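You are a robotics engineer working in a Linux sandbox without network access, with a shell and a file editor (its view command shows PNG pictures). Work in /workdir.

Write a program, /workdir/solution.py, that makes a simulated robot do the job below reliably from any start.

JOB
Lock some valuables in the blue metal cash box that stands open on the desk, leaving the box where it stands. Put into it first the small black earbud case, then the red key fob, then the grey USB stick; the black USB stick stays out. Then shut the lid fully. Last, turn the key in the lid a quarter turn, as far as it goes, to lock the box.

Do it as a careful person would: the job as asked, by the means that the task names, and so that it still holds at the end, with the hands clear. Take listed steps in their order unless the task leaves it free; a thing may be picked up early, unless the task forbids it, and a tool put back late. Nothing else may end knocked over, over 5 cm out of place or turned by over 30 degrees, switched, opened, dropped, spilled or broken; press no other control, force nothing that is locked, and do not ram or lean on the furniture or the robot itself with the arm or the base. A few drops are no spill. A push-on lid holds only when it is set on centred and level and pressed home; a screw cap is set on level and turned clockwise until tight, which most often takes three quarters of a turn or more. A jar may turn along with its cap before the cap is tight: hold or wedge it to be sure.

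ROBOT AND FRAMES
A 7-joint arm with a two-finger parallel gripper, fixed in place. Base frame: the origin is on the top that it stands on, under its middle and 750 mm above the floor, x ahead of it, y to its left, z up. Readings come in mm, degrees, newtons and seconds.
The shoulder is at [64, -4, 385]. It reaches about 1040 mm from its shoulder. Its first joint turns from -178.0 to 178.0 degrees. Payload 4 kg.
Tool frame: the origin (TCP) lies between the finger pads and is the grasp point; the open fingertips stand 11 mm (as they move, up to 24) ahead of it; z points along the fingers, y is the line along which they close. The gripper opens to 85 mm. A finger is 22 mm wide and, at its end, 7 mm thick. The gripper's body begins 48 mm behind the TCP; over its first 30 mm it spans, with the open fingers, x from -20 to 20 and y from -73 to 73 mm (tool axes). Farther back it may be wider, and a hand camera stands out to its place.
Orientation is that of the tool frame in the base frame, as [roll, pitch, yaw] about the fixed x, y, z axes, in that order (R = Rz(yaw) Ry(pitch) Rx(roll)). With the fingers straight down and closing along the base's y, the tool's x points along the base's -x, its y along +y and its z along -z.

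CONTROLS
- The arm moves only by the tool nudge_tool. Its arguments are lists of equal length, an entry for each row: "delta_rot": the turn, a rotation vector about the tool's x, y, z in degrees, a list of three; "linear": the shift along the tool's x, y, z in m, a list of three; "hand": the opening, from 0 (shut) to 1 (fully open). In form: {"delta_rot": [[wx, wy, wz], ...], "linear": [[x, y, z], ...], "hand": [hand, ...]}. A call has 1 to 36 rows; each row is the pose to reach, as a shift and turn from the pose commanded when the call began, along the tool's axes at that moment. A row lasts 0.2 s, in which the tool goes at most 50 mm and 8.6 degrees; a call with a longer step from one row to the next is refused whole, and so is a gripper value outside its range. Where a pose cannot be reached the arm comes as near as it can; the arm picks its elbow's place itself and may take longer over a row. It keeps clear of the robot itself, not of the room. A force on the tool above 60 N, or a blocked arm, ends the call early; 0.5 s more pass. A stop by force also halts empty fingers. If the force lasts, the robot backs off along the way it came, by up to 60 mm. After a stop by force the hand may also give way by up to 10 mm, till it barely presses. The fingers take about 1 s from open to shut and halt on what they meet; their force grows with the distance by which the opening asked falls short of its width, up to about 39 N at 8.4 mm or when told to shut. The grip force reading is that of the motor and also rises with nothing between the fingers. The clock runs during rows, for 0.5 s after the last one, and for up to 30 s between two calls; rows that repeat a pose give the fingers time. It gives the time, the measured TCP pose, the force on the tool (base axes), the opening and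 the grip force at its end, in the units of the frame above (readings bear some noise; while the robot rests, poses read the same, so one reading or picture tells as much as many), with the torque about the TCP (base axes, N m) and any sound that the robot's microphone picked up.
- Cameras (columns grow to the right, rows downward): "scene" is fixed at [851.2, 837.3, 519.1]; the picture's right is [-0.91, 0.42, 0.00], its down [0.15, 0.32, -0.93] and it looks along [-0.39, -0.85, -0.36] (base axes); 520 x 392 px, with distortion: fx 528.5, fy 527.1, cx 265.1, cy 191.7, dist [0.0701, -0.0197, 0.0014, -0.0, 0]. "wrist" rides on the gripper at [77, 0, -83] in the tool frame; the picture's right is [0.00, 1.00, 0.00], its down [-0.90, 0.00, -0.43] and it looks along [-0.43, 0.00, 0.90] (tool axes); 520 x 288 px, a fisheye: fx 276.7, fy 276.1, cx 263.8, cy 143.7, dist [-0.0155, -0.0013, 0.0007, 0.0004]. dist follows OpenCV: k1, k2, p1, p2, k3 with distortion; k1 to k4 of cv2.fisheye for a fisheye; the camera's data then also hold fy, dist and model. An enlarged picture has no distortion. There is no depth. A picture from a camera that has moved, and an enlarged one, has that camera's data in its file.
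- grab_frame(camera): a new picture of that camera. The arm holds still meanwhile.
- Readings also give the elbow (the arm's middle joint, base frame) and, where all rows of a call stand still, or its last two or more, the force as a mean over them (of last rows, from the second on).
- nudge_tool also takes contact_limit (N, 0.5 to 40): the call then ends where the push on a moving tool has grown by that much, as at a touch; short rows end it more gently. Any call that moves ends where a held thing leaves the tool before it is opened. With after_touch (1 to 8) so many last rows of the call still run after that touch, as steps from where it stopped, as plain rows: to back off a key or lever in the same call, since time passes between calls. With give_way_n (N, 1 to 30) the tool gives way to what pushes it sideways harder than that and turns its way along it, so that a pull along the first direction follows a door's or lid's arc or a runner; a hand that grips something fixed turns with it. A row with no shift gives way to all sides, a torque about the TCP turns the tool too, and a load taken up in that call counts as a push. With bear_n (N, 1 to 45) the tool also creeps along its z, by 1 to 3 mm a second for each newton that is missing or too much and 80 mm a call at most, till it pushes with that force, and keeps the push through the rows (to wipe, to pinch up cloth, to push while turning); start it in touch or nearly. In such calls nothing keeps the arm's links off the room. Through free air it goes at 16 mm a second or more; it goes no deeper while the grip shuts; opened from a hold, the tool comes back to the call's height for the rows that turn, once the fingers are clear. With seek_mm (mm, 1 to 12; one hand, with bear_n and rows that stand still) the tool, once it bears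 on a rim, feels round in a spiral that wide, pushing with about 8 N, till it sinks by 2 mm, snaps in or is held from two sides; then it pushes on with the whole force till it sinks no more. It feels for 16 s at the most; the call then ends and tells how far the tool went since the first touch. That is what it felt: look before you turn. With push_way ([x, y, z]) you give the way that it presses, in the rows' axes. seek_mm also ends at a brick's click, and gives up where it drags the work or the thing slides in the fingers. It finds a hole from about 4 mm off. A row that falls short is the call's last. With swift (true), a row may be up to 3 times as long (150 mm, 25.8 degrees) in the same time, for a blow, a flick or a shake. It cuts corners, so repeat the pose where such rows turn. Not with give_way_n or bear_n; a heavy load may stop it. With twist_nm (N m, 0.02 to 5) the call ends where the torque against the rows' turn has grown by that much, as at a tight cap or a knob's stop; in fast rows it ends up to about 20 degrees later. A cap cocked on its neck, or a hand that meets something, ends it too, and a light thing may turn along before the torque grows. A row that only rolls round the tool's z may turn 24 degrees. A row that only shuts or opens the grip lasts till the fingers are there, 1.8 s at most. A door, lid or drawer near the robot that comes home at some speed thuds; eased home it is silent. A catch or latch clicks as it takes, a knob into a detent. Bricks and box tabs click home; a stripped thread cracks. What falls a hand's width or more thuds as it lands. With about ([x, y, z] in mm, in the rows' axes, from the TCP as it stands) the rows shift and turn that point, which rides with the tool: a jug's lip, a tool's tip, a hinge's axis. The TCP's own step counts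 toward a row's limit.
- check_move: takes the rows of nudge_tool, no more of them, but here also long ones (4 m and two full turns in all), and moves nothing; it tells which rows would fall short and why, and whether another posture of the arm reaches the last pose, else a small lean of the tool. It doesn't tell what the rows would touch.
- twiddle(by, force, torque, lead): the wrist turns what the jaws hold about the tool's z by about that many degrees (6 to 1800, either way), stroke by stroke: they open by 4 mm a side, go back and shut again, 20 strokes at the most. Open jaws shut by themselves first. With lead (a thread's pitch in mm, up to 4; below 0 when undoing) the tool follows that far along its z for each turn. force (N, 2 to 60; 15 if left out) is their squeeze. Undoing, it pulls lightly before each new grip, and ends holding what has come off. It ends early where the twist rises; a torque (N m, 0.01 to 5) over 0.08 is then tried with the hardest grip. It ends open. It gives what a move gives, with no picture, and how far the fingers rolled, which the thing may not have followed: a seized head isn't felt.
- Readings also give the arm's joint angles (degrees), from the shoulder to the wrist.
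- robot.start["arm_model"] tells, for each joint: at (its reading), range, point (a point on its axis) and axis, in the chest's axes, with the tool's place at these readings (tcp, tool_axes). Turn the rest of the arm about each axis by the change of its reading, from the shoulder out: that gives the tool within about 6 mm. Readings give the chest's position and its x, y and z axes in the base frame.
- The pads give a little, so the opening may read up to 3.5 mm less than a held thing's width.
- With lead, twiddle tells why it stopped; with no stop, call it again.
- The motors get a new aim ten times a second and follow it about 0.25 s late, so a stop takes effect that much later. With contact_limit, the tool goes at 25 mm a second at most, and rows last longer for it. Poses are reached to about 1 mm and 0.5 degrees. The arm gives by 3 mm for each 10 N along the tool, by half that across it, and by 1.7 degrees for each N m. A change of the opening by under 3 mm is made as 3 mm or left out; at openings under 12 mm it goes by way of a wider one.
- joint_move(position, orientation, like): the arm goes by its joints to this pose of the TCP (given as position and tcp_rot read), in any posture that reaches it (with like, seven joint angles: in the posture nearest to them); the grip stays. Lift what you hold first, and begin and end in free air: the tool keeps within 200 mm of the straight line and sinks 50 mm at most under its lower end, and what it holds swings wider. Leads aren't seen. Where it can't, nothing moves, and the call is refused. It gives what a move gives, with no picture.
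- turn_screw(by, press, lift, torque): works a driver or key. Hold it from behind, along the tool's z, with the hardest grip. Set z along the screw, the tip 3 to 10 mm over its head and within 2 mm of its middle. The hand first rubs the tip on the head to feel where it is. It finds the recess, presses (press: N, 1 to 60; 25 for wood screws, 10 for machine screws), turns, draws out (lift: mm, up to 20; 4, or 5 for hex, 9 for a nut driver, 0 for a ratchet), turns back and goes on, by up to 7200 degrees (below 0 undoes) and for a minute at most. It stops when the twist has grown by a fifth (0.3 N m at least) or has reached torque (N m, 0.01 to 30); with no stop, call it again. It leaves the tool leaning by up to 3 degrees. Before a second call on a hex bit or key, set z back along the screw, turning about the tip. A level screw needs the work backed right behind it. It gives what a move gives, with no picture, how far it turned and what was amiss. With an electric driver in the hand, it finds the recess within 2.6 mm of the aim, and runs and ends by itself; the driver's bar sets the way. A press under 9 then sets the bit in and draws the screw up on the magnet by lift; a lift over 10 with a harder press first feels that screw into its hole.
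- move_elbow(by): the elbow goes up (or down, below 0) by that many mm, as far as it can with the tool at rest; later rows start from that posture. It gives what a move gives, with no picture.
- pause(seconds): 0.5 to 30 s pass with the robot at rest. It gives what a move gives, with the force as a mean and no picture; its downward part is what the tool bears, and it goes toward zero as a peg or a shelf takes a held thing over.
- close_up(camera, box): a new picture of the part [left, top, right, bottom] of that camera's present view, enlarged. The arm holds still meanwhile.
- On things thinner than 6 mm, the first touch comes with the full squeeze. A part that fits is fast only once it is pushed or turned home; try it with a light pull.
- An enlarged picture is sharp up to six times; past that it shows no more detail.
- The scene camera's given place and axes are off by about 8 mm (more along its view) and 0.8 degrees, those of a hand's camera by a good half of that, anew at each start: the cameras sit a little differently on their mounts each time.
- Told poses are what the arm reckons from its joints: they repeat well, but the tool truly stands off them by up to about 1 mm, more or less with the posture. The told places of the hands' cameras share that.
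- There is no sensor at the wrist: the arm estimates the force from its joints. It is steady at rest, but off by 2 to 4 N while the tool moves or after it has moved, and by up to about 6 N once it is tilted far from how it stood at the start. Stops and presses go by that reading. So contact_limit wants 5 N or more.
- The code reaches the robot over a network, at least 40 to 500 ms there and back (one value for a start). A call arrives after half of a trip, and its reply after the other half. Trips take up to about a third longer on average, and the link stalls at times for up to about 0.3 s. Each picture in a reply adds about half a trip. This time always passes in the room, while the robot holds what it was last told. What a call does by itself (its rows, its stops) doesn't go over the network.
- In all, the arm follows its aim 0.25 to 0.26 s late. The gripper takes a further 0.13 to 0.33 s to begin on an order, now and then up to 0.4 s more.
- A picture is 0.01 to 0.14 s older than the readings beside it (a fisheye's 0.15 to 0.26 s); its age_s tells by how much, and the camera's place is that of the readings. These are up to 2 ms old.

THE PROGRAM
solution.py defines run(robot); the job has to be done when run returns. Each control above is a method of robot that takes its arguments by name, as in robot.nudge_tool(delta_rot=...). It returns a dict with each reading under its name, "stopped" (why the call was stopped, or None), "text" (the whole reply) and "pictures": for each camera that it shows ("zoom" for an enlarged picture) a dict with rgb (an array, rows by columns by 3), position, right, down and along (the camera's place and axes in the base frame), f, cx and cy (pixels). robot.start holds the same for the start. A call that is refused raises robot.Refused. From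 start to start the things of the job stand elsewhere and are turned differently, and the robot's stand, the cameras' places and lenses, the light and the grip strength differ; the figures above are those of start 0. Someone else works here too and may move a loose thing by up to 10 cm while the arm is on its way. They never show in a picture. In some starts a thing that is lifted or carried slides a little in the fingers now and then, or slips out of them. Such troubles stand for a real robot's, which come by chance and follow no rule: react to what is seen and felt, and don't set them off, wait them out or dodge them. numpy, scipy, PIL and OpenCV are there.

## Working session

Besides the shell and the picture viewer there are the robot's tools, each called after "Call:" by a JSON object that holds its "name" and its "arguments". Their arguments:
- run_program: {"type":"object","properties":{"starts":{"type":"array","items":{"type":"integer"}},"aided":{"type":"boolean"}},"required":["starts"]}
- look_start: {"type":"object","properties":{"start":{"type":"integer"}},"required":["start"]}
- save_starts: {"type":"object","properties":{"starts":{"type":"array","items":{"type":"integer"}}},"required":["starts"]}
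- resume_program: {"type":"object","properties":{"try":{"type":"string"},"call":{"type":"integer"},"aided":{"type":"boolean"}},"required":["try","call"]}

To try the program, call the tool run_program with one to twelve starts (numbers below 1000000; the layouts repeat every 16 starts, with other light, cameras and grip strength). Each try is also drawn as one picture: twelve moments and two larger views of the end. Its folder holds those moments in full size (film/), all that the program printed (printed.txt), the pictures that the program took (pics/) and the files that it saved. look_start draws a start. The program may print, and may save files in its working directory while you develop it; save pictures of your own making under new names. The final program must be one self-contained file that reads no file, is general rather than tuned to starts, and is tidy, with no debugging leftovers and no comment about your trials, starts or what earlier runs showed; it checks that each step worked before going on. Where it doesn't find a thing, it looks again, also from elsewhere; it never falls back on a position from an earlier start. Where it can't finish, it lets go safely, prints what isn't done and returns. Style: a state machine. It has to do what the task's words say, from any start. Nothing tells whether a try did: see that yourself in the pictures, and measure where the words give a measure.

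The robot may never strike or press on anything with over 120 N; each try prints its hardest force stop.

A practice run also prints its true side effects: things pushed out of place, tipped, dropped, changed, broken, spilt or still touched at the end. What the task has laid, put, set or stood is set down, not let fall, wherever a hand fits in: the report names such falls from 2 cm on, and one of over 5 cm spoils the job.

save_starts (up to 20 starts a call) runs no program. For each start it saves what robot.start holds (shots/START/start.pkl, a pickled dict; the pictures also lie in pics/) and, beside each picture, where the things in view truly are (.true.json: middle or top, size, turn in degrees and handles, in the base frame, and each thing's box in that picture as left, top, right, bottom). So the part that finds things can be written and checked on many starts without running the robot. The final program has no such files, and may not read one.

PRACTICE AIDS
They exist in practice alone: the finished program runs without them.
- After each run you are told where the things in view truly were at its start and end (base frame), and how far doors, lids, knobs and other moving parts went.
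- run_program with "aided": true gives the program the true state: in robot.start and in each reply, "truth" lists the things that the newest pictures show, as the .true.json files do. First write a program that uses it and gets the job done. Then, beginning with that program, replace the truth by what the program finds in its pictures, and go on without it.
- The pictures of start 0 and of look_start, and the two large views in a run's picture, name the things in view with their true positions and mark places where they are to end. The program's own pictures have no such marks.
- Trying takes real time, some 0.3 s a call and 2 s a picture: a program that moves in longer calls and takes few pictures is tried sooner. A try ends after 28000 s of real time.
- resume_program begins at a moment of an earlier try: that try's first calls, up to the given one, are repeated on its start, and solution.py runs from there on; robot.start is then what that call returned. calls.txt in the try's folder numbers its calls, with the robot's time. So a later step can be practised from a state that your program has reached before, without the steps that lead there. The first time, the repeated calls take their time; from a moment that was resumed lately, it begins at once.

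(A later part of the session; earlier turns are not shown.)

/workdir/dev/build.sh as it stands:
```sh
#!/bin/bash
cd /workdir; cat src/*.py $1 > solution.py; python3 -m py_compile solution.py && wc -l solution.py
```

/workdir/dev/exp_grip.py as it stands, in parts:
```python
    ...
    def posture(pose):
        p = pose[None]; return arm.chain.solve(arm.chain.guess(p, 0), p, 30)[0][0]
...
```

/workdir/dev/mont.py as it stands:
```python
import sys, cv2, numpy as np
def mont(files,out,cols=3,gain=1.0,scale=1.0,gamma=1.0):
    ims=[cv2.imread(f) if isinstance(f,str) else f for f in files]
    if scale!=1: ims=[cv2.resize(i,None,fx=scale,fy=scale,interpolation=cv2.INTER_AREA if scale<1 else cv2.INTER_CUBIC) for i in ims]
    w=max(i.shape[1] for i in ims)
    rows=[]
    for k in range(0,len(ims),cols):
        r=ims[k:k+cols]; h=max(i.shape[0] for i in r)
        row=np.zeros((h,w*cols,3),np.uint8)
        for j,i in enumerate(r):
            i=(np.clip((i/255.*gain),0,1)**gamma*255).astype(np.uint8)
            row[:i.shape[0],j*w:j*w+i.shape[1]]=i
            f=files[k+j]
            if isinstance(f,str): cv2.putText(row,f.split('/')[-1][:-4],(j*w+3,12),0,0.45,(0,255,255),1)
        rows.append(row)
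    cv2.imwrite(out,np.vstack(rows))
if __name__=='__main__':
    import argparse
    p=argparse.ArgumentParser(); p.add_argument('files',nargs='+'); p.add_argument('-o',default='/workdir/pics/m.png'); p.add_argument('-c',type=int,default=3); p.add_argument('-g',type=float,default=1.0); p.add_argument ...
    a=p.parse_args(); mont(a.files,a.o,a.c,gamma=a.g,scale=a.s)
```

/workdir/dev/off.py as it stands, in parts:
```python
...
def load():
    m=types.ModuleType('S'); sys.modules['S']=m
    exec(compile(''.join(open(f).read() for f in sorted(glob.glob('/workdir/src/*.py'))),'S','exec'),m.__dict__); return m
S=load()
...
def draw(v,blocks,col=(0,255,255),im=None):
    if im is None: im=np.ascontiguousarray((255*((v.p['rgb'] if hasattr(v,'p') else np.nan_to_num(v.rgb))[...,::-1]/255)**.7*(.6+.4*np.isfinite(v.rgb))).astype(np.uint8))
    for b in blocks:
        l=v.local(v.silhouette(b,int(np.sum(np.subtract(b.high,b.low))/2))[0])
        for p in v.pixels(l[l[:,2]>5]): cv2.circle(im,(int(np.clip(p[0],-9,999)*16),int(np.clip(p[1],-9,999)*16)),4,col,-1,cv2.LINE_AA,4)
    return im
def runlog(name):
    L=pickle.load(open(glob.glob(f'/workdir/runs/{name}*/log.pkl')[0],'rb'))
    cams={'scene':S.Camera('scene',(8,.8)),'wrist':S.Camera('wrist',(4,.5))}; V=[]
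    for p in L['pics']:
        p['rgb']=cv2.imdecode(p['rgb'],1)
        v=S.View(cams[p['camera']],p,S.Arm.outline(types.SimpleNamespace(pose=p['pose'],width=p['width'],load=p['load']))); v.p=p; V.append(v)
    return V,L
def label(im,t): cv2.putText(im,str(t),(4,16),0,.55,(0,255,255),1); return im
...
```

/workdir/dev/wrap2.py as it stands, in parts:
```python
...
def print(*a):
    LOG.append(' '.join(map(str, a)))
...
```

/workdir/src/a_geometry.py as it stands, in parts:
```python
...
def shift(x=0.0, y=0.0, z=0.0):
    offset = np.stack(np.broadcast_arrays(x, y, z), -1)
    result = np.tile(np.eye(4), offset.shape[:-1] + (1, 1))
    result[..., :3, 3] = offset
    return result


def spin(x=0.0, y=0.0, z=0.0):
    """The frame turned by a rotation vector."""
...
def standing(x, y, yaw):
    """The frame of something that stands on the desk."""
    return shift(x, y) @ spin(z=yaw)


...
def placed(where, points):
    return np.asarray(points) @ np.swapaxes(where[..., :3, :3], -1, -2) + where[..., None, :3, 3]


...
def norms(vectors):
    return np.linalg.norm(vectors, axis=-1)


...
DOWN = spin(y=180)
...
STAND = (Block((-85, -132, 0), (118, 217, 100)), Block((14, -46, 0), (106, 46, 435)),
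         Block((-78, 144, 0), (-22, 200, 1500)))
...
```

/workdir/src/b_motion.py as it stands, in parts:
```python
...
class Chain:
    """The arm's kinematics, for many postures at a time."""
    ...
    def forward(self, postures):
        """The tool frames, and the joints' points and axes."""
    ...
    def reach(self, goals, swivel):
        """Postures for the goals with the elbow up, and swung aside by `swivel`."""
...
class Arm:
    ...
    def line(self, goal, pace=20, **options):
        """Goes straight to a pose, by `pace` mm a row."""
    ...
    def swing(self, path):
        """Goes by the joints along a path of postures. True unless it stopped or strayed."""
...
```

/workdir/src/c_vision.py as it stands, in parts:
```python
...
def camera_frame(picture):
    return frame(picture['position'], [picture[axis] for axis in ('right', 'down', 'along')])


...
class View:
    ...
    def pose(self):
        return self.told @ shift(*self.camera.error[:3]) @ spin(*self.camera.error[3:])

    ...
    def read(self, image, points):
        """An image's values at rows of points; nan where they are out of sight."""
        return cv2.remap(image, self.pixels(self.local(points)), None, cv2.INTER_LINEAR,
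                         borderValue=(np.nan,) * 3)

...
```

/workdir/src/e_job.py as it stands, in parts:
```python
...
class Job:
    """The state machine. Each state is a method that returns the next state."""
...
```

```bash
cd /workdir && cat dev/off.py dev/t22.py | head -120; grep -n "robot's body\|REFUSED" runs/0[12]*/log.txt | cut -c1-200 | head -40
```

```text
import sys,glob,pickle,json,numpy as np,cv2,types
np.set_printoptions(precision=1,suppress=True,linewidth=170)
def load():
    m=types.ModuleType('S'); sys.modules['S']=m
    exec(compile(''.join(open(f).read() for f in sorted(glob.glob('/workdir/src/*.py'))),'S','exec'),m.__dict__); return m
S=load()
ROOM={4:(-45,(320,-440)),8:(-90,(-135,-537)),11:(-90,(-35,-537)),9:(0,(487,-135)),12:(0,(487,-135)),13:(0,(487,-135))}
def room(s):
    yaw,c=ROOM.get(s%16,(0,(537,-135))); return S.standing(*c,yaw)@S.shift(-537,135)
def layout(s):
    T={}
    for k in range(s%16,76,16):
        for f in glob.glob(f'/workdir/shots/{k}/pics/*.true.json'):
            for t in json.load(open(f))['things']: T.setdefault(t['name'],t)
    return T
def tframe(t): return S.standing(*t['centre'][:2],t['yaw'])
def undist(p):
    K=np.array([[p['f'],0,p['cx']],[0,p.get('fy',p['f']),p['cy']],[0,0,1]]); q=dict(p); h,w=p['rgb'].shape[:2]
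    if p['model']=='fisheye':
        N=np.array([[190,0,260],[0,190,h/2],[0,0,1.]]); m=cv2.fisheye.initUndistortRectifyMap(K,np.array(p['dist']),np.eye(3),N,(w,h),cv2.CV_32FC1)
    else:
        N=np.array([[p['f'],0,p['cx']],[0,p['f'],p['cy']],[0,0,1.]]); m=cv2.initUndistortRectifyMap(K,np.array(p['dist']),np.eye(3),N,(w,h),cv2.CV_32FC1)
    q.update(rgb=cv2.remap(p['rgb'],*m,cv2.INTER_LINEAR,borderMode=cv2.BORDER_REPLICATE),f=N[0,0],cx=N[0,2],cy=N[1,2]); return q
def err(F,G,period=360):
    d=S.spot_of(np.linalg.inv(G)@F); d[2]=S.wrapped(d[2],period); return d
def draw(v,blocks,col=(0,255,255),im=None):
    if im is None: im=np.ascontiguousarray((255*((v.p['rgb'] if hasattr(v,'p') else np.nan_to_num(v.rgb))[...,::-1]/255)**.7*(.6+.4*np.isfinite(v.rgb))).astype(np.uint8))
    for b in blocks:
        l=v.local(v.silhouette(b,int(np.sum(np.subtract(b.high,b.low))/2))[0])
        for p in v.pixels(l[l[:,2]>5]): cv2.circle(im,(int(np.clip(p[0],-9,999)*16),int(np.clip(p[1],-9,999)*16)),4,col,-1,cv2.LINE_AA,4)
    return im
def runlog(name):
    L=pickle.load(open(glob.glob(f'/workdir/runs/{name}*/log.pkl')[0],'rb'))
    cams={'scene':S.Camera('scene',(8,.8)),'wrist':S.Camera('wrist',(4,.5))}; V=[]
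    for p in L['pics']:
        p['rgb']=cv2.imdecode(p['rgb'],1)
        v=S.View(cams[p['camera']],p,S.Arm.outline(types.SimpleNamespace(pose=p['pose'],width=p['width'],load=p['load']))); v.p=p; V.append(v)
    return V,L
def label(im,t): cv2.putText(im,str(t),(4,16),0,.55,(0,255,255),1); return im
from mont import mont

RUNS=[d.split('/')[-2] for d in sorted(glob.glob('/workdir/runs/*/log.pkl'))]
def calibrated(name):
    V,L=runlog(name)
    W=[v for v in V if v.p['tag'] in('SURVEY','CALIBRATE')]; T=tframe(W[-1].p['T']['cash box'])
    cams=sorted({v.camera for v in W},key=lambda c:c.name)
    val,q=S.fit(W,S.box_shape,S.BLUE,np.r_[S.spot_of(T),100],(50,50,20,3),(12,7,4,2.5,2.5),cams)
    return V,L,val
GOOD=[r for r in RUNS if r not in ('014_start1','014_start2','014_start5')]
def truth(v,n):
    t=v.p['T'][n]; return S.shift(z=t['foot_top_z'][0])@S.standing(*t['centre'][:2],t['yaw']+90*(n in('USB stick','black')))
def ortho(v,F,z,half=60,res=.5):
    a=np.arange(-half,half,res); P=np.stack([*np.meshgrid(a,-a),np.full((len(a),)*2,z)],-1)
    return v.read(v.rgb,S.placed(F,P))
def show(rgb,gain=None):
    g=gain or 70/(np.nanmedian(rgb)+1)
    return np.ascontiguousarray(np.clip(np.nan_to_num(rgb[...,::-1]*g),0,255).astype(np.uint8))
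def true_room(name,val):
    R=room(int(name.split('start')[1])); rm=S.Room(); rm.box=S.standing(*val[:3]); rm.monitor=R@S.shift(537,-109); rm.desk=R@S.shift(445,-65); return rm
UNIQ=[r for r in GOOD if r not in('014_start4','014_start8','014_start9')]
from off import *
import sys,time
def world(s):
    st=pickle.load(open(f'/workdir/shots/{s}/start.pkl','rb'))
    job=S.Job(types.SimpleNamespace(start=st)); T=layout(s); R=room(s); rm=job.room
    rm.box=tframe(T['cash box']); rm.monitor=R@S.shift(537,-109); rm.desk=R@S.shift(445,-65)
    rm.clutter=[S.Block((408,-228,0),(588,-96,260),where=rm.desk),S.Block((516,-84,0),(588,-12,260),where=rm.desk)]
    for th,n in((S.CASE,'earbud case'),(S.FOB,'key fob')):
        if n in T: rm.things[th]=tframe(T[n])
    rm.things[S.GREY_STICK]=R@S.standing(180,-222,-90); rm.things[S.BLACK_STICK]=R@S.standing(220,-222,-90)
    return job
def desc(g):
    z=g.pose[:3,2]; y=g.pose[:3,1]
    return 'cost %.0f span %.0f lean %.0f tilt %.0f'%(g.cost,g.span,np.degrees(np.arcsin(y[2])),np.degrees(np.arcsin(g.pose[2,0])))
if __name__=='__main__':
  for s in range(16):
    job=world(s)
    for th in (S.CASE,S.FOB,S.GREY_STICK):
        if th in job.room.things:
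            G=sorted(job.grips(th),key=lambda g:g.cost)
            print(s,th.name[4:9],S.spot_of(job.room.things[th]),desc(G[0]) if G else None,G[0].hover_posture.round() if G else '')
def logged_job(name,n):
    V,L=runlog(name); v=[v for v in V if v.p['n']<=n][-1]
    job=S.Job(types.SimpleNamespace(start=L['start'])); r=v.p['room']; rm=job.room
    TH={t.name:t for t in (S.CASE,S.FOB,S.GREY_STICK,S.BLACK_STICK)}
    rm.box,rm.monitor,rm.desk,rm.lid=r['box'],r['monitor'],r['desk'],r['lid']; rm.clutter=[S.Block(*b) for b in r['clutter']]; rm.things={TH[k]:w for k,w in r['things'].items()}
    return job,V
runs/014_start4/log.txt:31:   REFUSED joint_move it found no way there; nothing moved
runs/014_start4/log.txt:32:   REFUSED joint_move it found no way there; nothing moved
runs/014_start4/log.txt:33:   REFUSED joint_move it found no way there; nothing moved
runs/014_start4/log.txt:35:   REFUSED joint_move it found no way there; nothing moved
runs/014_start7/log.txt:24:   REFUSED joint_move it found no way there; nothing moved
runs/014_start7/log.txt:26:   REFUSED joint_move it found no way there; nothing moved
runs/015_start2/log.txt:53:   REFUSED joint_move it found no way there; nothing moved plate/col/mon/wall/box hand [301.  57.  27.  64. 266.] arm [465. 130. 225. 154. 454.] sink 0 [ -36.   -7.  -11.  1
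runs/015_start5/log.txt:58:   REFUSED joint_move it found no way there; nothing moved plate/col/mon/wall/box hand [203.  50.  49. 194. 255.] arm [456. 122. 226.  83. 402.] sink 0 [  -4.    8.  -28.  1
runs/015_start9/log.txt:51:   REFUSED joint_move it found no way there; nothing moved plate/col/mon/wall/box hand [ 95.  23.  36.  66. 162.] arm [402. 119.  82. 121. 328.] sink 0 [ -23.   20.   38.  1
runs/016_start0/log.txt:250:   REFUSED 321 joint_move it found no way there; nothing moved
runs/016_start0/log.txt:392:   REFUSED 582 joint_move it found no way there; nothing moved
runs/016_start0/log.txt:395:   REFUSED 594 joint_move it found no way there; nothing moved
runs/016_start1/log.txt:119:   REFUSED 178 joint_move it found no way there; nothing moved
runs/020_start0/log.txt:67:   REFUSED 97 joint_move it found no way there; nothing moved
runs/021_start6/log.txt:3:   REFUSED 5 joint_move it found no way there; nothing moved
runs/021_start6/log.txt:4:   REFUSED 7 joint_move it found no way there; nothing moved
runs/022_start12/log.txt:66:   REFUSED 96 joint_move it found no way there; nothing moved
runs/023_start20/log.txt:52:   REFUSED 100 joint_move it found no way there; nothing moved
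runs/027_start34/log.txt:80:   REFUSED 107 joint_move it found no way there; nothing moved
runs/027_start37/log.txt:74:   REFUSED 92 joint_move it found no way there; nothing moved
runs/027_start37/log.txt:75:   STOP 94 joint_move [300.2, 8.1, 475.0] [1.3, -0.8, 0.2] 85.2 the arm was blocked (arm near the robot's body); the command None
runs/027_start37/log.txt:76:   REFUSED 95 joint_move it found no way there; nothing moved
runs/027_start37/log.txt:78:   REFUSED 97 joint_move it found no way there; nothing moved
runs/027_start37/log.txt:80:   STOP 99 joint_move [293.9, -29.5, 474.9] [1.8, 0.2, 1.7] 85.2 the arm was blocked (arm near the robot's body); the command None
runs/027_start37/log.txt:81:   REFUSED 100 joint_move it found no way there; nothing moved
```

```bash
cd /workdir && for f in 020_start0:67 022_start12:66 023_start20:52 027_start34:80 027_start37:74; do d=${f%%:*}; n=${f##*:}; echo == $d; sed -n "$((n-2)),$((n+5))p" runs/$d/log.txt | cut -c1-170; done; ls runs/027_start37/pics | tail -5; cat runs/027_start37/printed.txt | tail
```

```text
== 020_start0
     via [ 166. -227.  159.] 18.0 226.8
     via [ 166. -165.  234.] 18.0 228.7
   REFUSED 97 joint_move it found no way there; nothing moved
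     via [224.  40. 315.] 18.0 236.7
     via [269.  99. 301.] 18.0 238.5
     via [413.  79. 211.] 18.0 241.2
     via [517. 143. 110.] 18.0 244.5
   fit 2 [479.7  88.5  39.5 100.2] 0.095 ('err', array([ 0.2, -0.9, -0.5]))
== 022_start12
   see the earbud case 0.71 [361.9  72.4 138. ] ('err', array([0.4, 1.2, 1. ]))
FIND 90 227.9 [458.  38. 223.] [ -2.  31.  -0. 103. -11.  55. 142.] w 85.2 cpu 39
   REFUSED 96 joint_move it found no way there; nothing moved
   see the grey USB stick 0.75 [ 130.1 -222.6  -90. ] ('err', array([0.6, 0.1, 0. ]))
   see the black USB stick 0.70 [ 170.1 -222.6  -90. ] ('err', array([0.6, 0.1, 0. ]))
APPROACH 99 256.6 [ 179. -212.  302.] [ -44.    4.    3.  126.   14.   58. -128.] w 85.2 cpu 41
   see the grey USB stick 0.74 [ 130.1 -221.6  -90. ] ('err', array([-0.4,  0.1,  0. ]))
   see the black USB stick 0.56 [ 170.1 -221.6  -90. ] ('err', array([-0.4,  0.1,  0. ]))
== 023_start20
   see the earbud case 0.29 [287.1 -34.3  96. ] ('err', array([ 145.6, -453.8,   64. ]))
   see the earbud case 0.16 [250.  -84.9 144. ] ('err', array([ 203.8, -430.5,  -68. ]))
   REFUSED 100 joint_move it found no way there; nothing moved
   see the earbud case 0.28 [ 333.5 -535.5   18. ] ('err', array([371.8,  -4.1, -14. ]))
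   clutter [(348, -228, 588, -84), (516, -120, 588, 0)]
   see the earbud case 0.31 [233.5 -19.7 168. ] ('err', array([ 183.2, -494.6,  -44. ]))
   see the key fob 0.80 [ 503.2 -318.9   78. ] ('err', array([ 2.1,  0.2, -1. ]))
   see the earbud case 0.23 [ 434.1 -360.9  132. ] ('err', array([194. , -98.9, -80. ]))
== 027_start34
     via [ 156. -137.  259.] 18.0 275.2
     via [ 132. -133.  328.] 18.0 277.3
   REFUSED 107 joint_move it found no way there; nothing moved
     via [258.  41. 351.] 18.0 285.9
     via [340.  50. 249.] 18.0 289.4
     via [377.  69. 128.] 18.0 292.9
   search [ 405.6   84.1 -147.4] 0.36
   fit 2 [ 401.2   84.4 -147.   100.6] 0.110 ('err', array([ 0.4, -0.7,  0. ]))
== 027_start37
   see the earbud case 0.66 [378.5 112.1  60. ] ('err', array([-0.7, -1. ,  0. ]))
FIND 90 219.5 [356.  38. 223.] [ -4.  14.   0. 136. -26.  28.  87.] w 85.2 cpu 53
   REFUSED 92 joint_move it found no way there; nothing moved
   STOP 94 joint_move [300.2, 8.1, 475.0] [1.3, -0.8, 0.2] 85.2 the arm was blocked (arm near the robot's body); the command None
   REFUSED 95 joint_move it found no way there; nothing moved
   STOP 96 nudge_tool [293.5, -29.4, 474.9] [1.2, -0.1, 0.7] 85.2 stopped in row 10: the arm was blocked (arm near the robot's None
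   REFUSED 97 joint_move it found no way there; nothing moved
   STOP 98 nudge_tool [293.6, -29.4, 474.8] [1.2, -0.7, 0.3] 85.2 stopped in row 2: the arm was blocked (arm near the robot's  None
111_zoom.png
112_zoom.json
112_zoom.png
113_zoom.json
113_zoom.png
Not done: put in the grey USB stick, shut the lid, turn the key
```

View /workdir/start0/pics/000_scene.png

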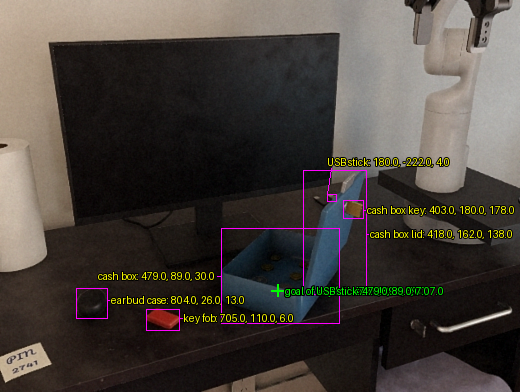

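```bash
cd /workdir/dev && cat > t40.py <<'E'
from off import *
import re
st=pickle.load(open('/workdir/shots/37/start.pkl','rb')); ch=S.Chain(st)
print(ch.points, ch.axes)
E=[]
for s in range(76):
    q=pickle.load(open(f'/workdir/shots/{s}/start.pkl','rb'))
    if q['elbow'][0]<40: print(s,q['elbow'],q['joint angles'],q['position'])
rows=[]
for f in glob.glob('/workdir/runs/02*/log.txt'):
    for l in open(f):
        m=re.match(r'[A-Z_]+ \d+ [\d.]+ \[.*?\] \[(.*?)\]',l)
        if m:
            p=np.array([float(x) for x in m[1].split()]); j=ch.forward(p[None])[1][0]
            if j[3,0]<30 and not l.startswith('SURVEY'): print(f.split('/')[-2],l.split()[0],p,j[3])
E
OMP_NUM_THREADS=1 python3 t40.py | head -80; python3 -c "
import pickle;q=pickle.load(open('/workdir/shots/37/start.pkl','rb'));print(q.keys());print(q['text'][:3000])"
```

```text
[[ 60.   -0.1 256.4]
 [ 57.8  -5.  384.7]
 [121.3 -41.  582.1]
 [185.2 -65.6 781.2]
 [363.   26.3 722.4]
 [454.3  70.1 691.6]
 [454.4  70.3 524.2]] [[ 0.   0.   1. ]
 [ 0.4  0.9  0. ]
 [-0.3  0.1 -0.9]
 [-0.3  0.9  0.3]
 [-0.9 -0.4  0.3]
 [-0.4  0.9 -0. ]
 [-0.   0.   1. ]]
dict_keys(['stopped', 'text', 'time_s', 'position', 'tcp_rot', 'ft_force', 'wrist_torque', 'grip_width', 'grip_force', 'joint angles', 'elbow', 'chest position', 'chest axes', 'pictures', 'arm_model'])
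time_s: 0.0
position: [454.4, 70.6, 382.3]
tcp_rot: [-180.0, 0.0, -180.0]
ft_force: [0.0, 0.0, 0.0]
wrist_torque: [0.0, 0.0, 0.0]
grip_width: 85.2
grip_force: 0.0
joint angles: [-24.6, 20.2, -47.4, 93.4, 15.4, 73.1, 154.4]
elbow: [184.9, -65.0, 780.9]
chest position: [0.0, -0.1, 384.7]
chest axes: [[1.0, -0.0004, 0.0], [0.0004, 1.0, 0.0], [0.0, 0.0, 1.0]]Traceback (most recent call last):
  File "/workdir/dev/t40.py", line 7, in <module>
    q=pickle.load(open(f'/workdir/shots/{s}/start.pkl','rb'))
                  ~~~~^^^^^^^^^^^^^^^^^^^^^^^^^^^^^^^^^^^^^^
FileNotFoundError: [Errno 2] No such file or directory: '/workdir/shots/44/start.pkl'
```

```bash
cd /workdir && python3 - <<'E'
import cv2,numpy as np
im=cv2.imread('runs/027_start37/film.png')[623:977,640:]
im=(255*(im/255.)**.6).astype(np.uint8)
cv2.imwrite('pics/x.png',cv2.resize(im,None,fx=1.8,fy=1.8))
E
```

```text
(no output)
```

View /workdir/pics/x.png

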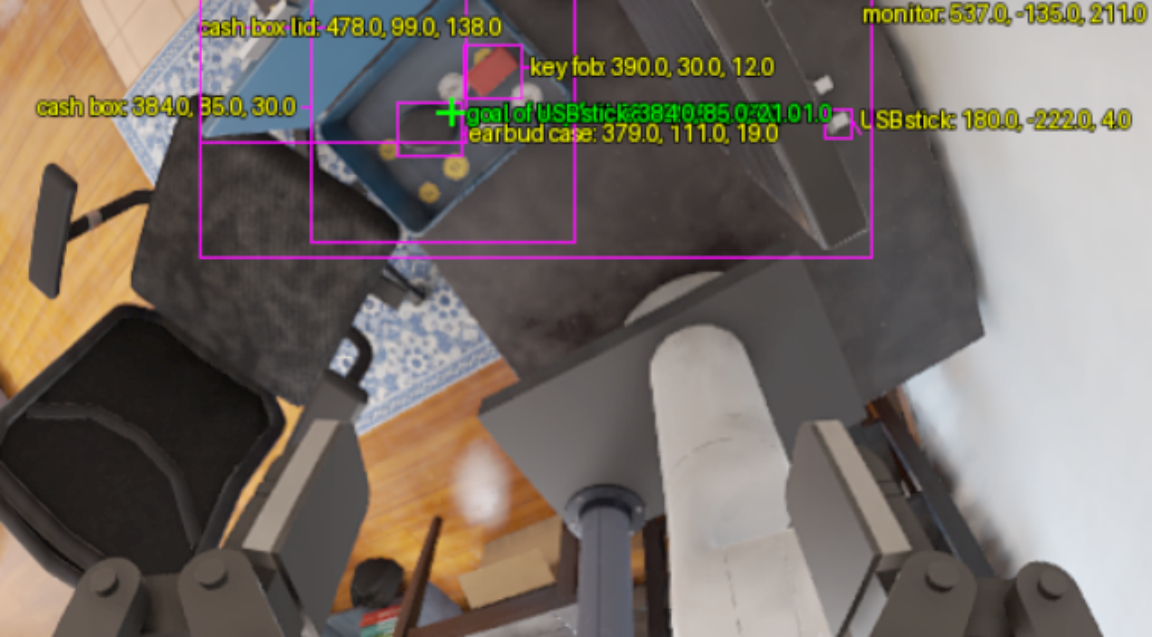

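```bash
cd /workdir/dev && cat > t41.py <<'E'
from off import *
ims=[]
for name in sorted(d.split('/')[-2] for d in glob.glob('/workdir/runs/02[2-7]*/log.pkl')):
    V,L=runlog(name)
    c=[v for v in V if v.p['camera']=='wrist' and np.isfinite(v.read(v.rgb,np.array([[[-50,172,100.],[-50,90,100],[-50,130,200]]]))).all()]
    if c:
        v=c[0]; im=draw(v,[S.STAND[0],S.STAND[1],S.STAND[2]._replace(high=(-22,200,300))]); ims.append(label(cv2.resize(im,(400,222)),name))
print(len(ims))
ims=ims[-24:]
while len(ims)%4: ims.append(ims[0]*0)
cv2.imwrite('/workdir/pics/x.png',np.vstack([np.hstack(ims[i:i+4]) for i in range(0,len(ims),4)]))
E
OMP_NUM_THREADS=1 python3 t41.py; sed -i 's/for s in range(76):/for s in map(int,__import__("os").listdir("\/workdir\/shots")):/' t40.py; OMP_NUM_THREADS=1 python3 t40.py | tail -n +15 | head -50
```

```text
36
023_start24 CHECK_THING [-97.  46.  -8. 112. -16.  42. 152.] [  17.7 -299.2  677.7]
023_start24 FIND [-97.  31.  -1. 103.  -8.  56. 150.] [  28.2 -214.4  745.5]
023_start24 APPROACH [-98.  31.   1.  86. -12.  55.  54.] [  24.4 -214.   745.4]
023_start24 FIND [-99.  30.  -0. 106. -10.  54. 144.] [  21.7 -207.   749.2]
023_start24 GRASP [-148.   39.   -1.  128.    4.   14.  144.] [-167.4 -135.8  711.9]
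023_start24 CARRY [-148.   38.   -1.  128.    4.   14.  144.] [-162.5 -132.7  716.4]
023_start24 CLOSE_LID [-102.   28.   -2.  109.  -12.   51.  137.] [  13.7 -192.   756.4]
022_start11 GRASP [-110.   43.   42.  139.  -72.   32. -145.] [ -45.8 -270.3  689.6]
022_start11 CARRY [-111.   43.   41.  139.  -71.   31. -146.] [ -50.5 -268.4  689.7]
026_start27 GRASP [-112.   42.   40.  139.  -71.   30. -146.] [ -53.  -261.4  694.7]
026_start27 CARRY [-113.   42.   38.  139.  -70.   29. -147.] [ -57.4 -259.3  694.8]
021_start8 APPROACH [-98.  32.   0.  85. -13.  56.  60.] [  23.6 -220.1  741.6]
021_start8 CHECK_THING [-96.  38.  -3. 122.   6.  19. 106.] [  27.5 -256.9  716.6]
021_start8 FIND [-99.  30.  -1. 106. -10.  54. 144.] [  21.7 -206.9  749.2]
021_start8 GRASP [-147.   38.    1.  128.   -3.   14.  -29.] [-160.3 -136.7  716.3]
021_start8 CARRY [-146.   38.    1.  128.   -4.   13.  -28.] [-157.9 -140.5  716.3]
```

View /workdir/pics/x.png

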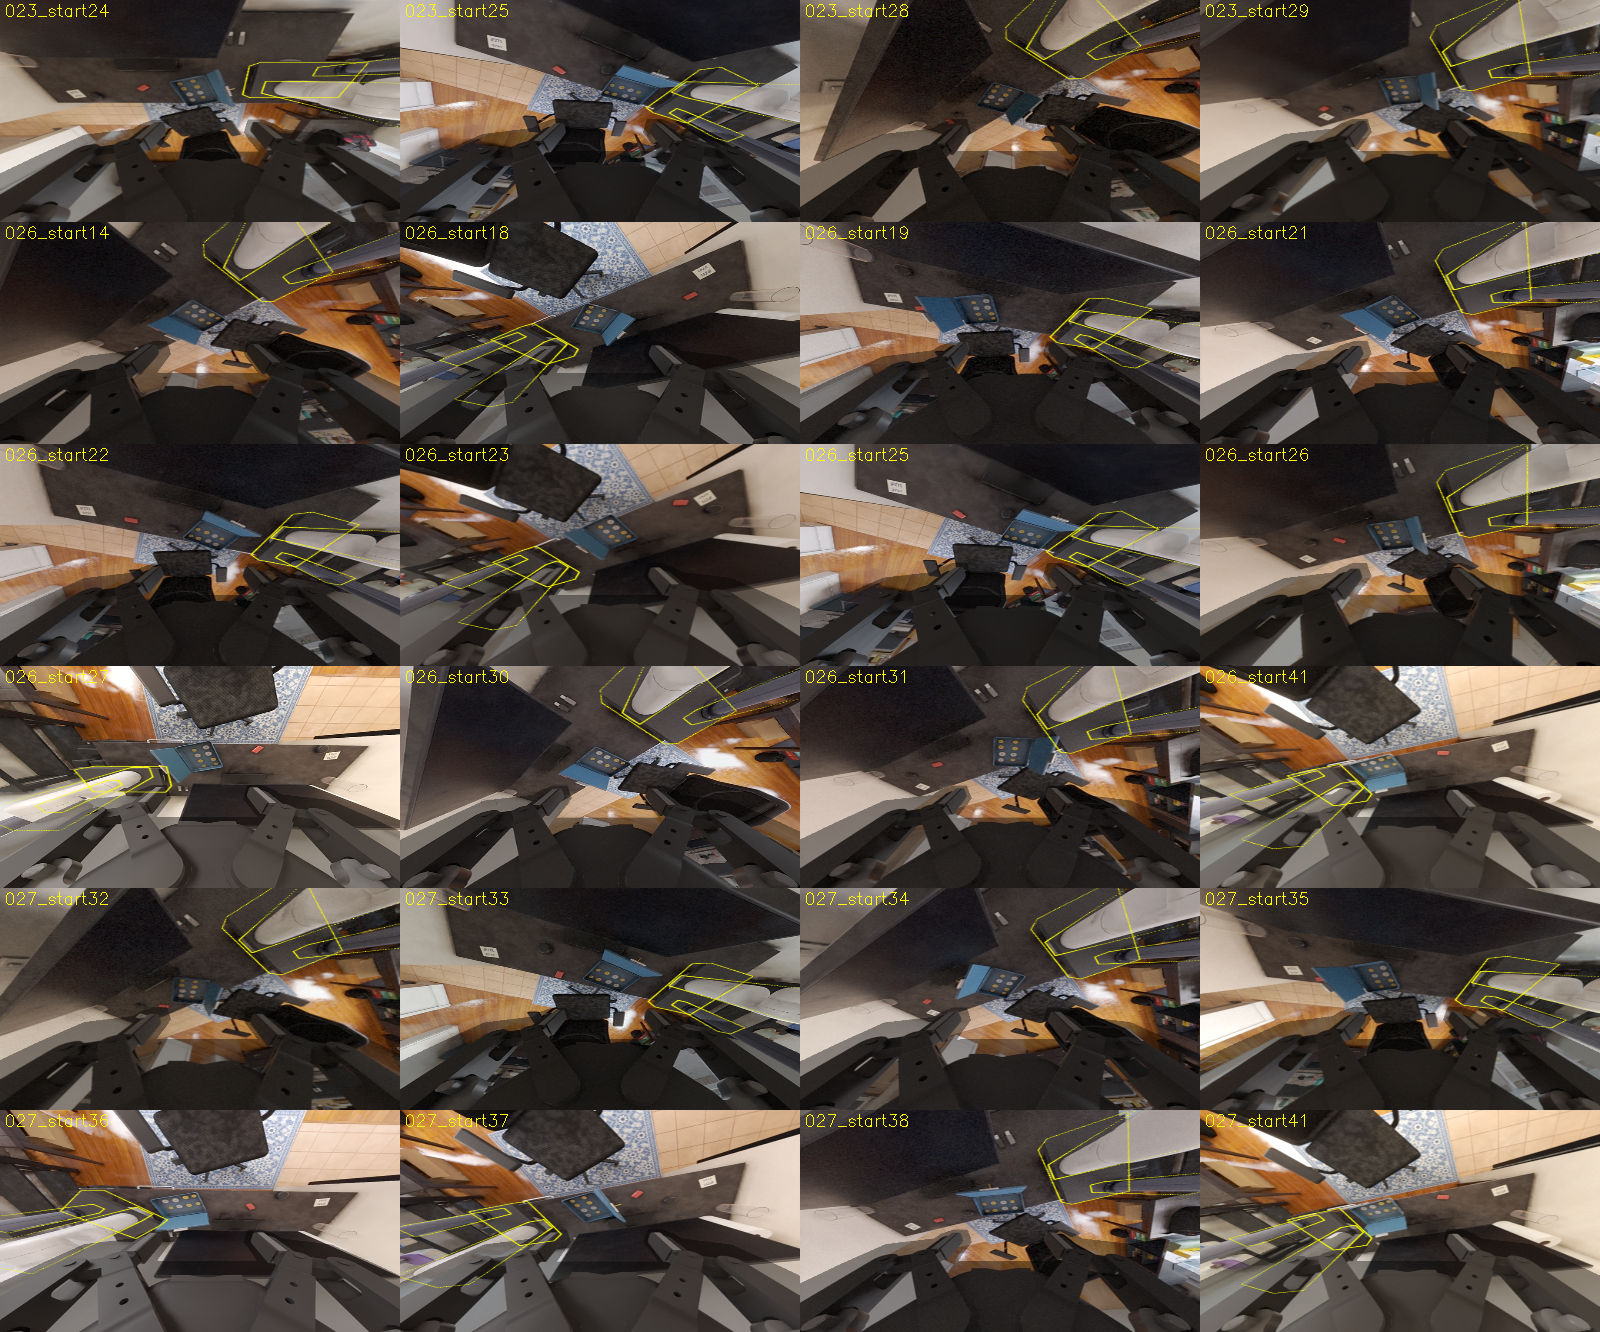

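```bash
cd /workdir/dev && cat > t42.py <<'E'
from off import *
st=pickle.load(open('/workdir/shots/37/start.pkl','rb')); import types
job=S.Job(types.SimpleNamespace(start=st)); ch=job.arm.chain
print(ch.low,ch.high)
rng=np.random.default_rng(0)
for j0,j4 in ((0,(-110,-60)),(0,(60,110)),(50,(-170,170))):
  P=np.c_[np.full(20000,j0),rng.uniform(10,40,20000),np.zeros(20000),rng.uniform(30,80,20000),rng.uniform(*j4,20000),rng.uniform(80,118,20000),rng.uniform(-170,170,20000)]
  T=ch.forward(P)[0]; C=T@job.eyes.mount; d=np.array([-50,80,900])-C[:,:3,3]; d/=S.norms(d)[:,None]
  a=np.degrees(np.arccos((d*C[:,:3,2]).sum(1)))+1000*(T[:,2,3]<600); k=a.argmin(); print(P[k].round().tolist(),a[k],T[k,:3,3])
E
OMP_NUM_THREADS=1 python3 t42.py
```

```text
[-175. -126. -175.    2. -175. -117. -175.] [175. 126. 175. 145. 175. 117. 175.]
[0.0, 39.0, 0.0, 54.0, -110.0, 117.0, -16.0] 46.7958788365581 [498.8 260.1 799.1]
[0.0, 40.0, 0.0, 63.0, 103.0, 118.0, 22.0] 60.247692564819744 [ 509.1 -266.3  730. ]
[50.0, 40.0, 0.0, 34.0, -138.0, 118.0, -29.0] 32.41443554536566 [160.3 406.3 950.2]
```

```bash
cd /workdir && cat > dev/probe1.py <<'E'

def run(robot):
    job = Job(robot); arm = job.arm
    arm.line(shift(z=130) @ arm.aim)
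    for p in ([20, 15, 0, 60, -40, 90, 60], [50, 40, 0, 34, -100, 100, -29], [50, 40, 0, 34, -138, 114, -29], [60, 45, 0, 34, -170, 114, -29]):
        print(arm.swing([arm.posture, np.array(p, float)]), arm.posture, arm.stopped)
        robot.grab_frame(camera='wrist')
E
dev/build.sh dev/probe1.py
```

```text
1360 solution.py
```

Call:
{"name": "run_program", "arguments": {"starts": [37], "aided": true}}

```text
start 37: the program ran to its end; ended at 21 s after 11 calls; force stops 0; side effects: none; picture: runs/028_start37/film.png
truly, at the start (base frame, mm): earbud case middle [744.0, 32.0, 13.0], turned -161.0 degrees; cash box middle [384.0, 85.0, 30.0], turned -81.0 degrees; key fob middle [615.0, 120.0, 6.0], turned -138.0 degrees; USB stick middle [180.0, -222.0, 4.0], turned 180.0 degrees; cash box lid middle [478.0, 99.0, 138.0], turned to 100.0 degrees (shut 0.0, open 100.0); cash box key middle [501.0, 103.0, 178.0], turned to 90.0 degrees (shut 0.0, open 90.0); monitor middle [537.0, -135.0, 211.0], turned 180.0 degrees; coin middle [397.0, 72.0, 5.0], turned -85.0 degrees; coin middle [404.0, 30.0, 6.0], turned -78.0 degrees; coin middle [393.0, 118.0, 5.0], turned -79.0 degrees; coin middle [346.0, 66.0, 5.0], turned -77.0 degrees; coin middle [384.0, 163.0, 6.0], turned -77.0 degrees; coin middle [349.0, 18.0, 5.0], turned -86.0 degrees; coin middle [330.0, 114.0, 5.0], turned -77.0 degrees; coin middle [323.0, 153.0, 6.0], turned -86.0 degrees
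truly, at the end (base frame, mm): earbud case middle [744.0, 32.0, 13.0], turned -161.0 degrees; cash box middle [384.0, 85.0, 30.0], turned -81.0 degrees; key fob middle [615.0, 120.0, 6.0], turned -138.0 degrees; USB stick middle [180.0, -222.0, 4.0], turned 180.0 degrees; cash box lid middle [478.0, 99.0, 138.0], turned to 100.0 degrees (shut 0.0, open 100.0); cash box key middle [501.0, 103.0, 178.0], turned to 90.0 degrees (shut 0.0, open 90.0)
truly, parts that move: cash box lid turns from 0 (shut) to 100 (open) degrees: 100 at the start, 100 to 100 on the way, 100 at the end; cash box key turns from 0 (shut) to 90 (open) degrees: 90 at the start, 90 to 90 on the way, 90 at the end
True [ 18.3  14.9  -2.4  60.3 -39.3  89.4  59.8] None
True [ 49.9  40.2  -0.4  33.5 -99.8 100.  -29.5] None
True [  48.3   40.1   -4.9   33.8 -133.8  113.   -28.2] None
True [  58.5   45.    -5.2   34.3 -165.3  113.9  -27.3] None
```

```bash
cd /workdir && ls runs/028_start37/pics && python3 - <<'E'
import cv2,numpy as np,glob
f=sorted(glob.glob('runs/028_start37/pics/*wrist.png'))[-4:]
I=[cv2.resize(cv2.imread(x),None,fx=1.4,fy=1.4) for x in f]
cv2.imwrite('pics/x.png',np.vstack([np.hstack(I[:2]),np.hstack(I[2:])]))
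E
```

```text
000_scene.json
000_scene.png
000_wrist.json
000_wrist.png
005_wrist.json
005_wrist.png
009_wrist.json
009_wrist.png
012_wrist.json
012_wrist.png
014_wrist.json
014_wrist.png
```

View /workdir/pics/x.png

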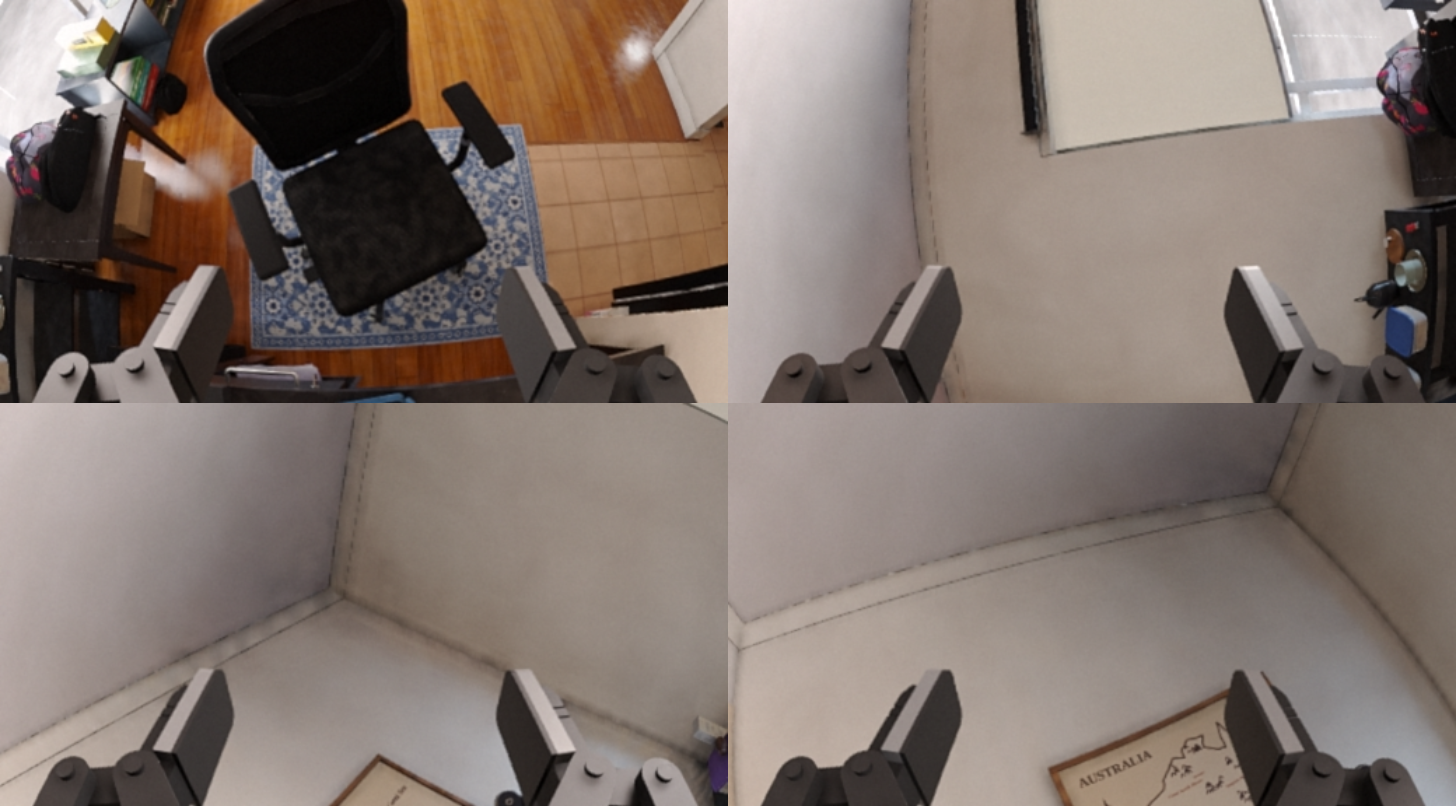

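```bash
cd /workdir/dev && cat > t43.py <<'E'
from off import *
import os
for f in sorted(glob.glob('/workdir/runs/028_start37/pics/*wrist.json'))[-2:]:
    p=json.load(open(f)); F=S.camera_frame(p)
    for z in (700,800,900,1000,1100):
        l=S.placed(np.linalg.inv(F),[(-50,172,z)])[0]; a=np.arctan2(S.norms(l[:2]),l[2]); print(z,(np.array([p['cx'],p['cy']])+p['f']*a*l[:2]/S.norms(l[:2])),end=' ')
    print(p['position'])
ims=[]
for s in sorted(map(int,os.listdir('/workdir/shots'))):
    q=pickle.load(open(f'/workdir/shots/{s}/start.pkl','rb')); p=q['pictures']['scene']; F=S.camera_frame(p)
    l=S.placed(np.linalg.inv(F),[(-50,172,z) for z in range(100,1300,100)]); u=l[:,:2]/l[:,2:]*p['f']+(p['cx'],p['cy'])
    ok=(u>0).all(1)&(u<(520,392)).all(1)
    if ok.any(): print(s,100+100*np.flatnonzero(ok).max(),end='; ')
E
OMP_NUM_THREADS=1 python3 t43.py
```

```text
700 [454.7 327.2] 800 [404.  306.5] 900 [348.2 280.5] 1000 [292.2 251.2] 1100 [241.2 221.6] [241.5, 503.3, 928.5]
700 [502.2 352.1] 800 [477.3 306.6] 900 [446.4 256.3] 1000 [411.4 205.1] 1100 [375.7 157.6] [258.9, 500.8, 955.8]
1 500; 2 100; 4 700; 6 600; 8 600; 10 700; 11 600; 12 100; 13 400; 14 500; 15 600; 16 400; 17 100; 18 600; 22 100; 24 500; 25 500; 26 600; 27 600; 28 600; 29 500; 30 500; 31 600; 32 600; 33 200; 34 200; 35 600; 38 300; 39 300; 40 500; 41 300; 42 300; 43 500; 45 600; 46 400; 47 600; 49 500; 50 200; 51 100; 52 100; 54 500; 55 500; 57 500; 59 500; 60 400; 61 500; 62 500; 63 600; 64 300; 65 600; 66 600; 70 200; 72 600; 73 600; 74 200; 75 500; 
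```

```bash
cd /workdir/dev && cat > t42.py <<'E'
from off import *
st=pickle.load(open('/workdir/shots/37/start.pkl','rb')); import types
job=S.Job(types.SimpleNamespace(start=st)); ch=job.arm.chain
rng=np.random.default_rng(0)
for j0 in (20,45,70):
  N=100000
  P=np.c_[np.full(N,j0),rng.uniform(20,60,N),np.zeros(N),rng.uniform(10,80,N),rng.uniform(-120,-20,N),rng.uniform(80,114,N),rng.uniform(-170,170,N)]
  T=ch.forward(P)[0]; C=T@job.eyes.mount; d=np.array([-50,100,750])-C[:,:3,3]; d/=S.norms(d)[:,None]
  a=np.degrees(np.arccos((d*C[:,:3,2]).sum(1)))+1000*(T[:,2,3]<550); k=a.argmin(); print(P[k].round().tolist(),a[k],T[k,:3,3])
E
OMP_NUM_THREADS=1 python3 t42.py
```

```text
[20.0, 50.0, 0.0, 18.0, -117.0, 114.0, -11.0] 43.10440639194733 [400.  393.1 842.4]
[45.0, 53.0, 0.0, 11.0, -117.0, 112.0, -23.0] 43.08535823060202 [202.7 507.1 839.3]
[70.0, 57.0, 0.0, 15.0, -118.0, 113.0, -22.0] 44.378415418597704 [ -6.9 557.3 798.2]
```

```bash
cd /workdir && cat > dev/probe1.py <<'E'

def run(robot):
    job = Job(robot); arm = job.arm
    arm.line(shift(z=130) @ arm.aim)
    for p in ([20, 15, 0, 60, -40, 90, 60], [20, 50, 0, 18, -117, 114, -11], [45, 53, 0, 11, -117, 112, -23], [45, 70, 0, 11, -117, 114, -23]):
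        print(arm.swing([arm.posture, np.array(p, float)]), arm.posture, arm.stopped)
        robot.grab_frame(camera='wrist')
E
dev/build.sh dev/probe1.py
```

```text
1360 solution.py
```

Call:
{"name": "run_program", "arguments": {"starts": [37], "aided": true}}

```text
start 37: the program ran to its end; ended at 22 s after 12 calls; force stops 0; side effects: none; picture: runs/029_start37/film.png
truly, at the start (base frame, mm): earbud case middle [744.0, 32.0, 13.0], turned -161.0 degrees; cash box middle [384.0, 85.0, 30.0], turned -81.0 degrees; key fob middle [615.0, 120.0, 6.0], turned -138.0 degrees; USB stick middle [180.0, -222.0, 4.0], turned 180.0 degrees; cash box lid middle [478.0, 99.0, 138.0], turned to 100.0 degrees (shut 0.0, open 100.0); cash box key middle [501.0, 103.0, 178.0], turned to 90.0 degrees (shut 0.0, open 90.0); monitor middle [537.0, -135.0, 211.0], turned 180.0 degrees; coin middle [397.0, 72.0, 5.0], turned -85.0 degrees; coin middle [404.0, 30.0, 6.0], turned -78.0 degrees; coin middle [393.0, 118.0, 5.0], turned -79.0 degrees; coin middle [346.0, 66.0, 5.0], turned -77.0 degrees; coin middle [384.0, 163.0, 6.0], turned -77.0 degrees; coin middle [349.0, 18.0, 5.0], turned -86.0 degrees; coin middle [330.0, 114.0, 5.0], turned -77.0 degrees; coin middle [323.0, 153.0, 6.0], turned -86.0 degrees
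truly, at the end (base frame, mm): earbud case middle [744.0, 32.0, 13.0], turned -161.0 degrees; cash box middle [384.0, 85.0, 30.0], turned -81.0 degrees; key fob middle [615.0, 120.0, 6.0], turned -138.0 degrees; USB stick middle [180.0, -222.0, 4.0], turned 180.0 degrees; cash box lid middle [478.0, 99.0, 138.0], turned to 100.0 degrees (shut 0.0, open 100.0); cash box key middle [501.0, 103.0, 178.0], turned to 90.0 degrees (shut 0.0, open 90.0)
truly, parts that move: cash box lid turns from 0 (shut) to 100 (open) degrees: 100 at the start, 100 to 100 on the way, 100 at the end; cash box key turns from 0 (shut) to 90 (open) degrees: 90 at the start, 90 to 90 on the way, 90 at the end
True [ 17.8  15.3  -3.7  59.4 -38.3  89.6  59.2] None
True [ 16.6  51.1 -22.8  17.3 -95.8 110.5 -10. ] None
True [  44.6   53.6   -4.6    9.9 -112.8  111.5  -23.1] None
True [  44.3   69.7   -6.8   12.2 -110.1  113.6  -21.9] None
```

```bash
cd /workdir && python3 - <<'E'
import cv2,numpy as np,glob
f=sorted(glob.glob('runs/029_start37/pics/*wrist.png'))[-4:]
I=[cv2.resize(cv2.imread(x),None,fx=1.4,fy=1.4) for x in f]
cv2.imwrite('pics/x.png',np.vstack([np.hstack(I[:2]),np.hstack(I[2:])]))
E
```

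```text
(no output)
```

View /workdir/pics/x.png

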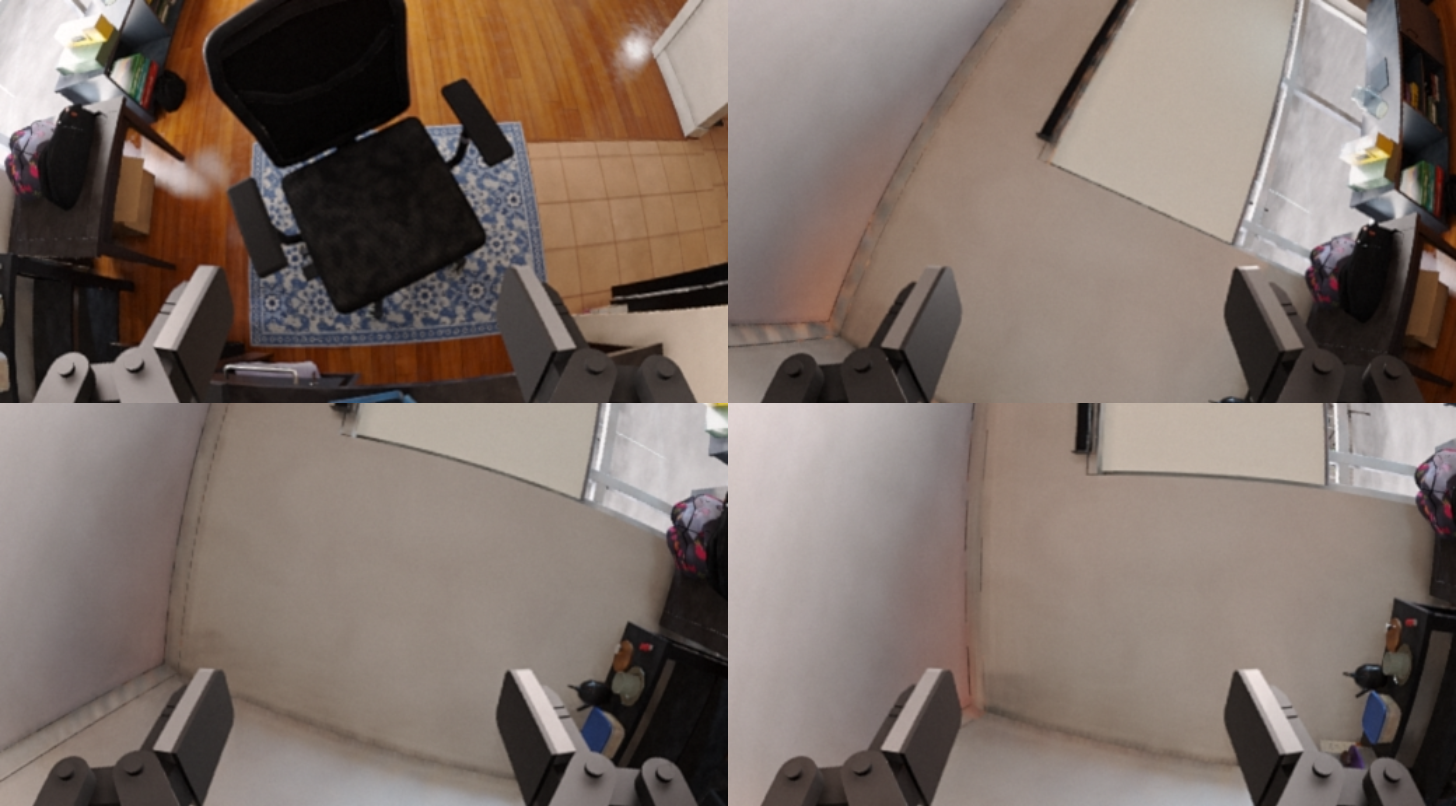

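```bash
cd /workdir && cat > dev/probe1.py <<'E'

def run(robot):
    job = Job(robot); arm = job.arm; ch = arm.chain
    arm.line(shift(z=110) @ arm.aim)
    out = []
    for z in (490, 350):
      for b in (0, -20, -45, 20, 45, 80) if z > 400 else (80, 45, 20):
        F = standing(60, 0, b)
        P = lambda r: F @ shift(r, 0, z) @ spin(z=-90) @ DOWN
        ok = arm.swing([arm.posture, ch.reach(P(320)[None], 0)[0]])
        arm.line(P(150), 8)
        out.append(f'{z} {b} {ok} {arm.posture.round()} elbow {arm.elbow.round()} tcp {arm.pose[:3, 3].round()} {str(arm.stopped)[:70]}')
        arm.line(P(320), 20)
    open('log.txt', 'w').write('\n'.join(out))
E
dev/build.sh dev/probe1.py
```

```text
1367 solution.py
```

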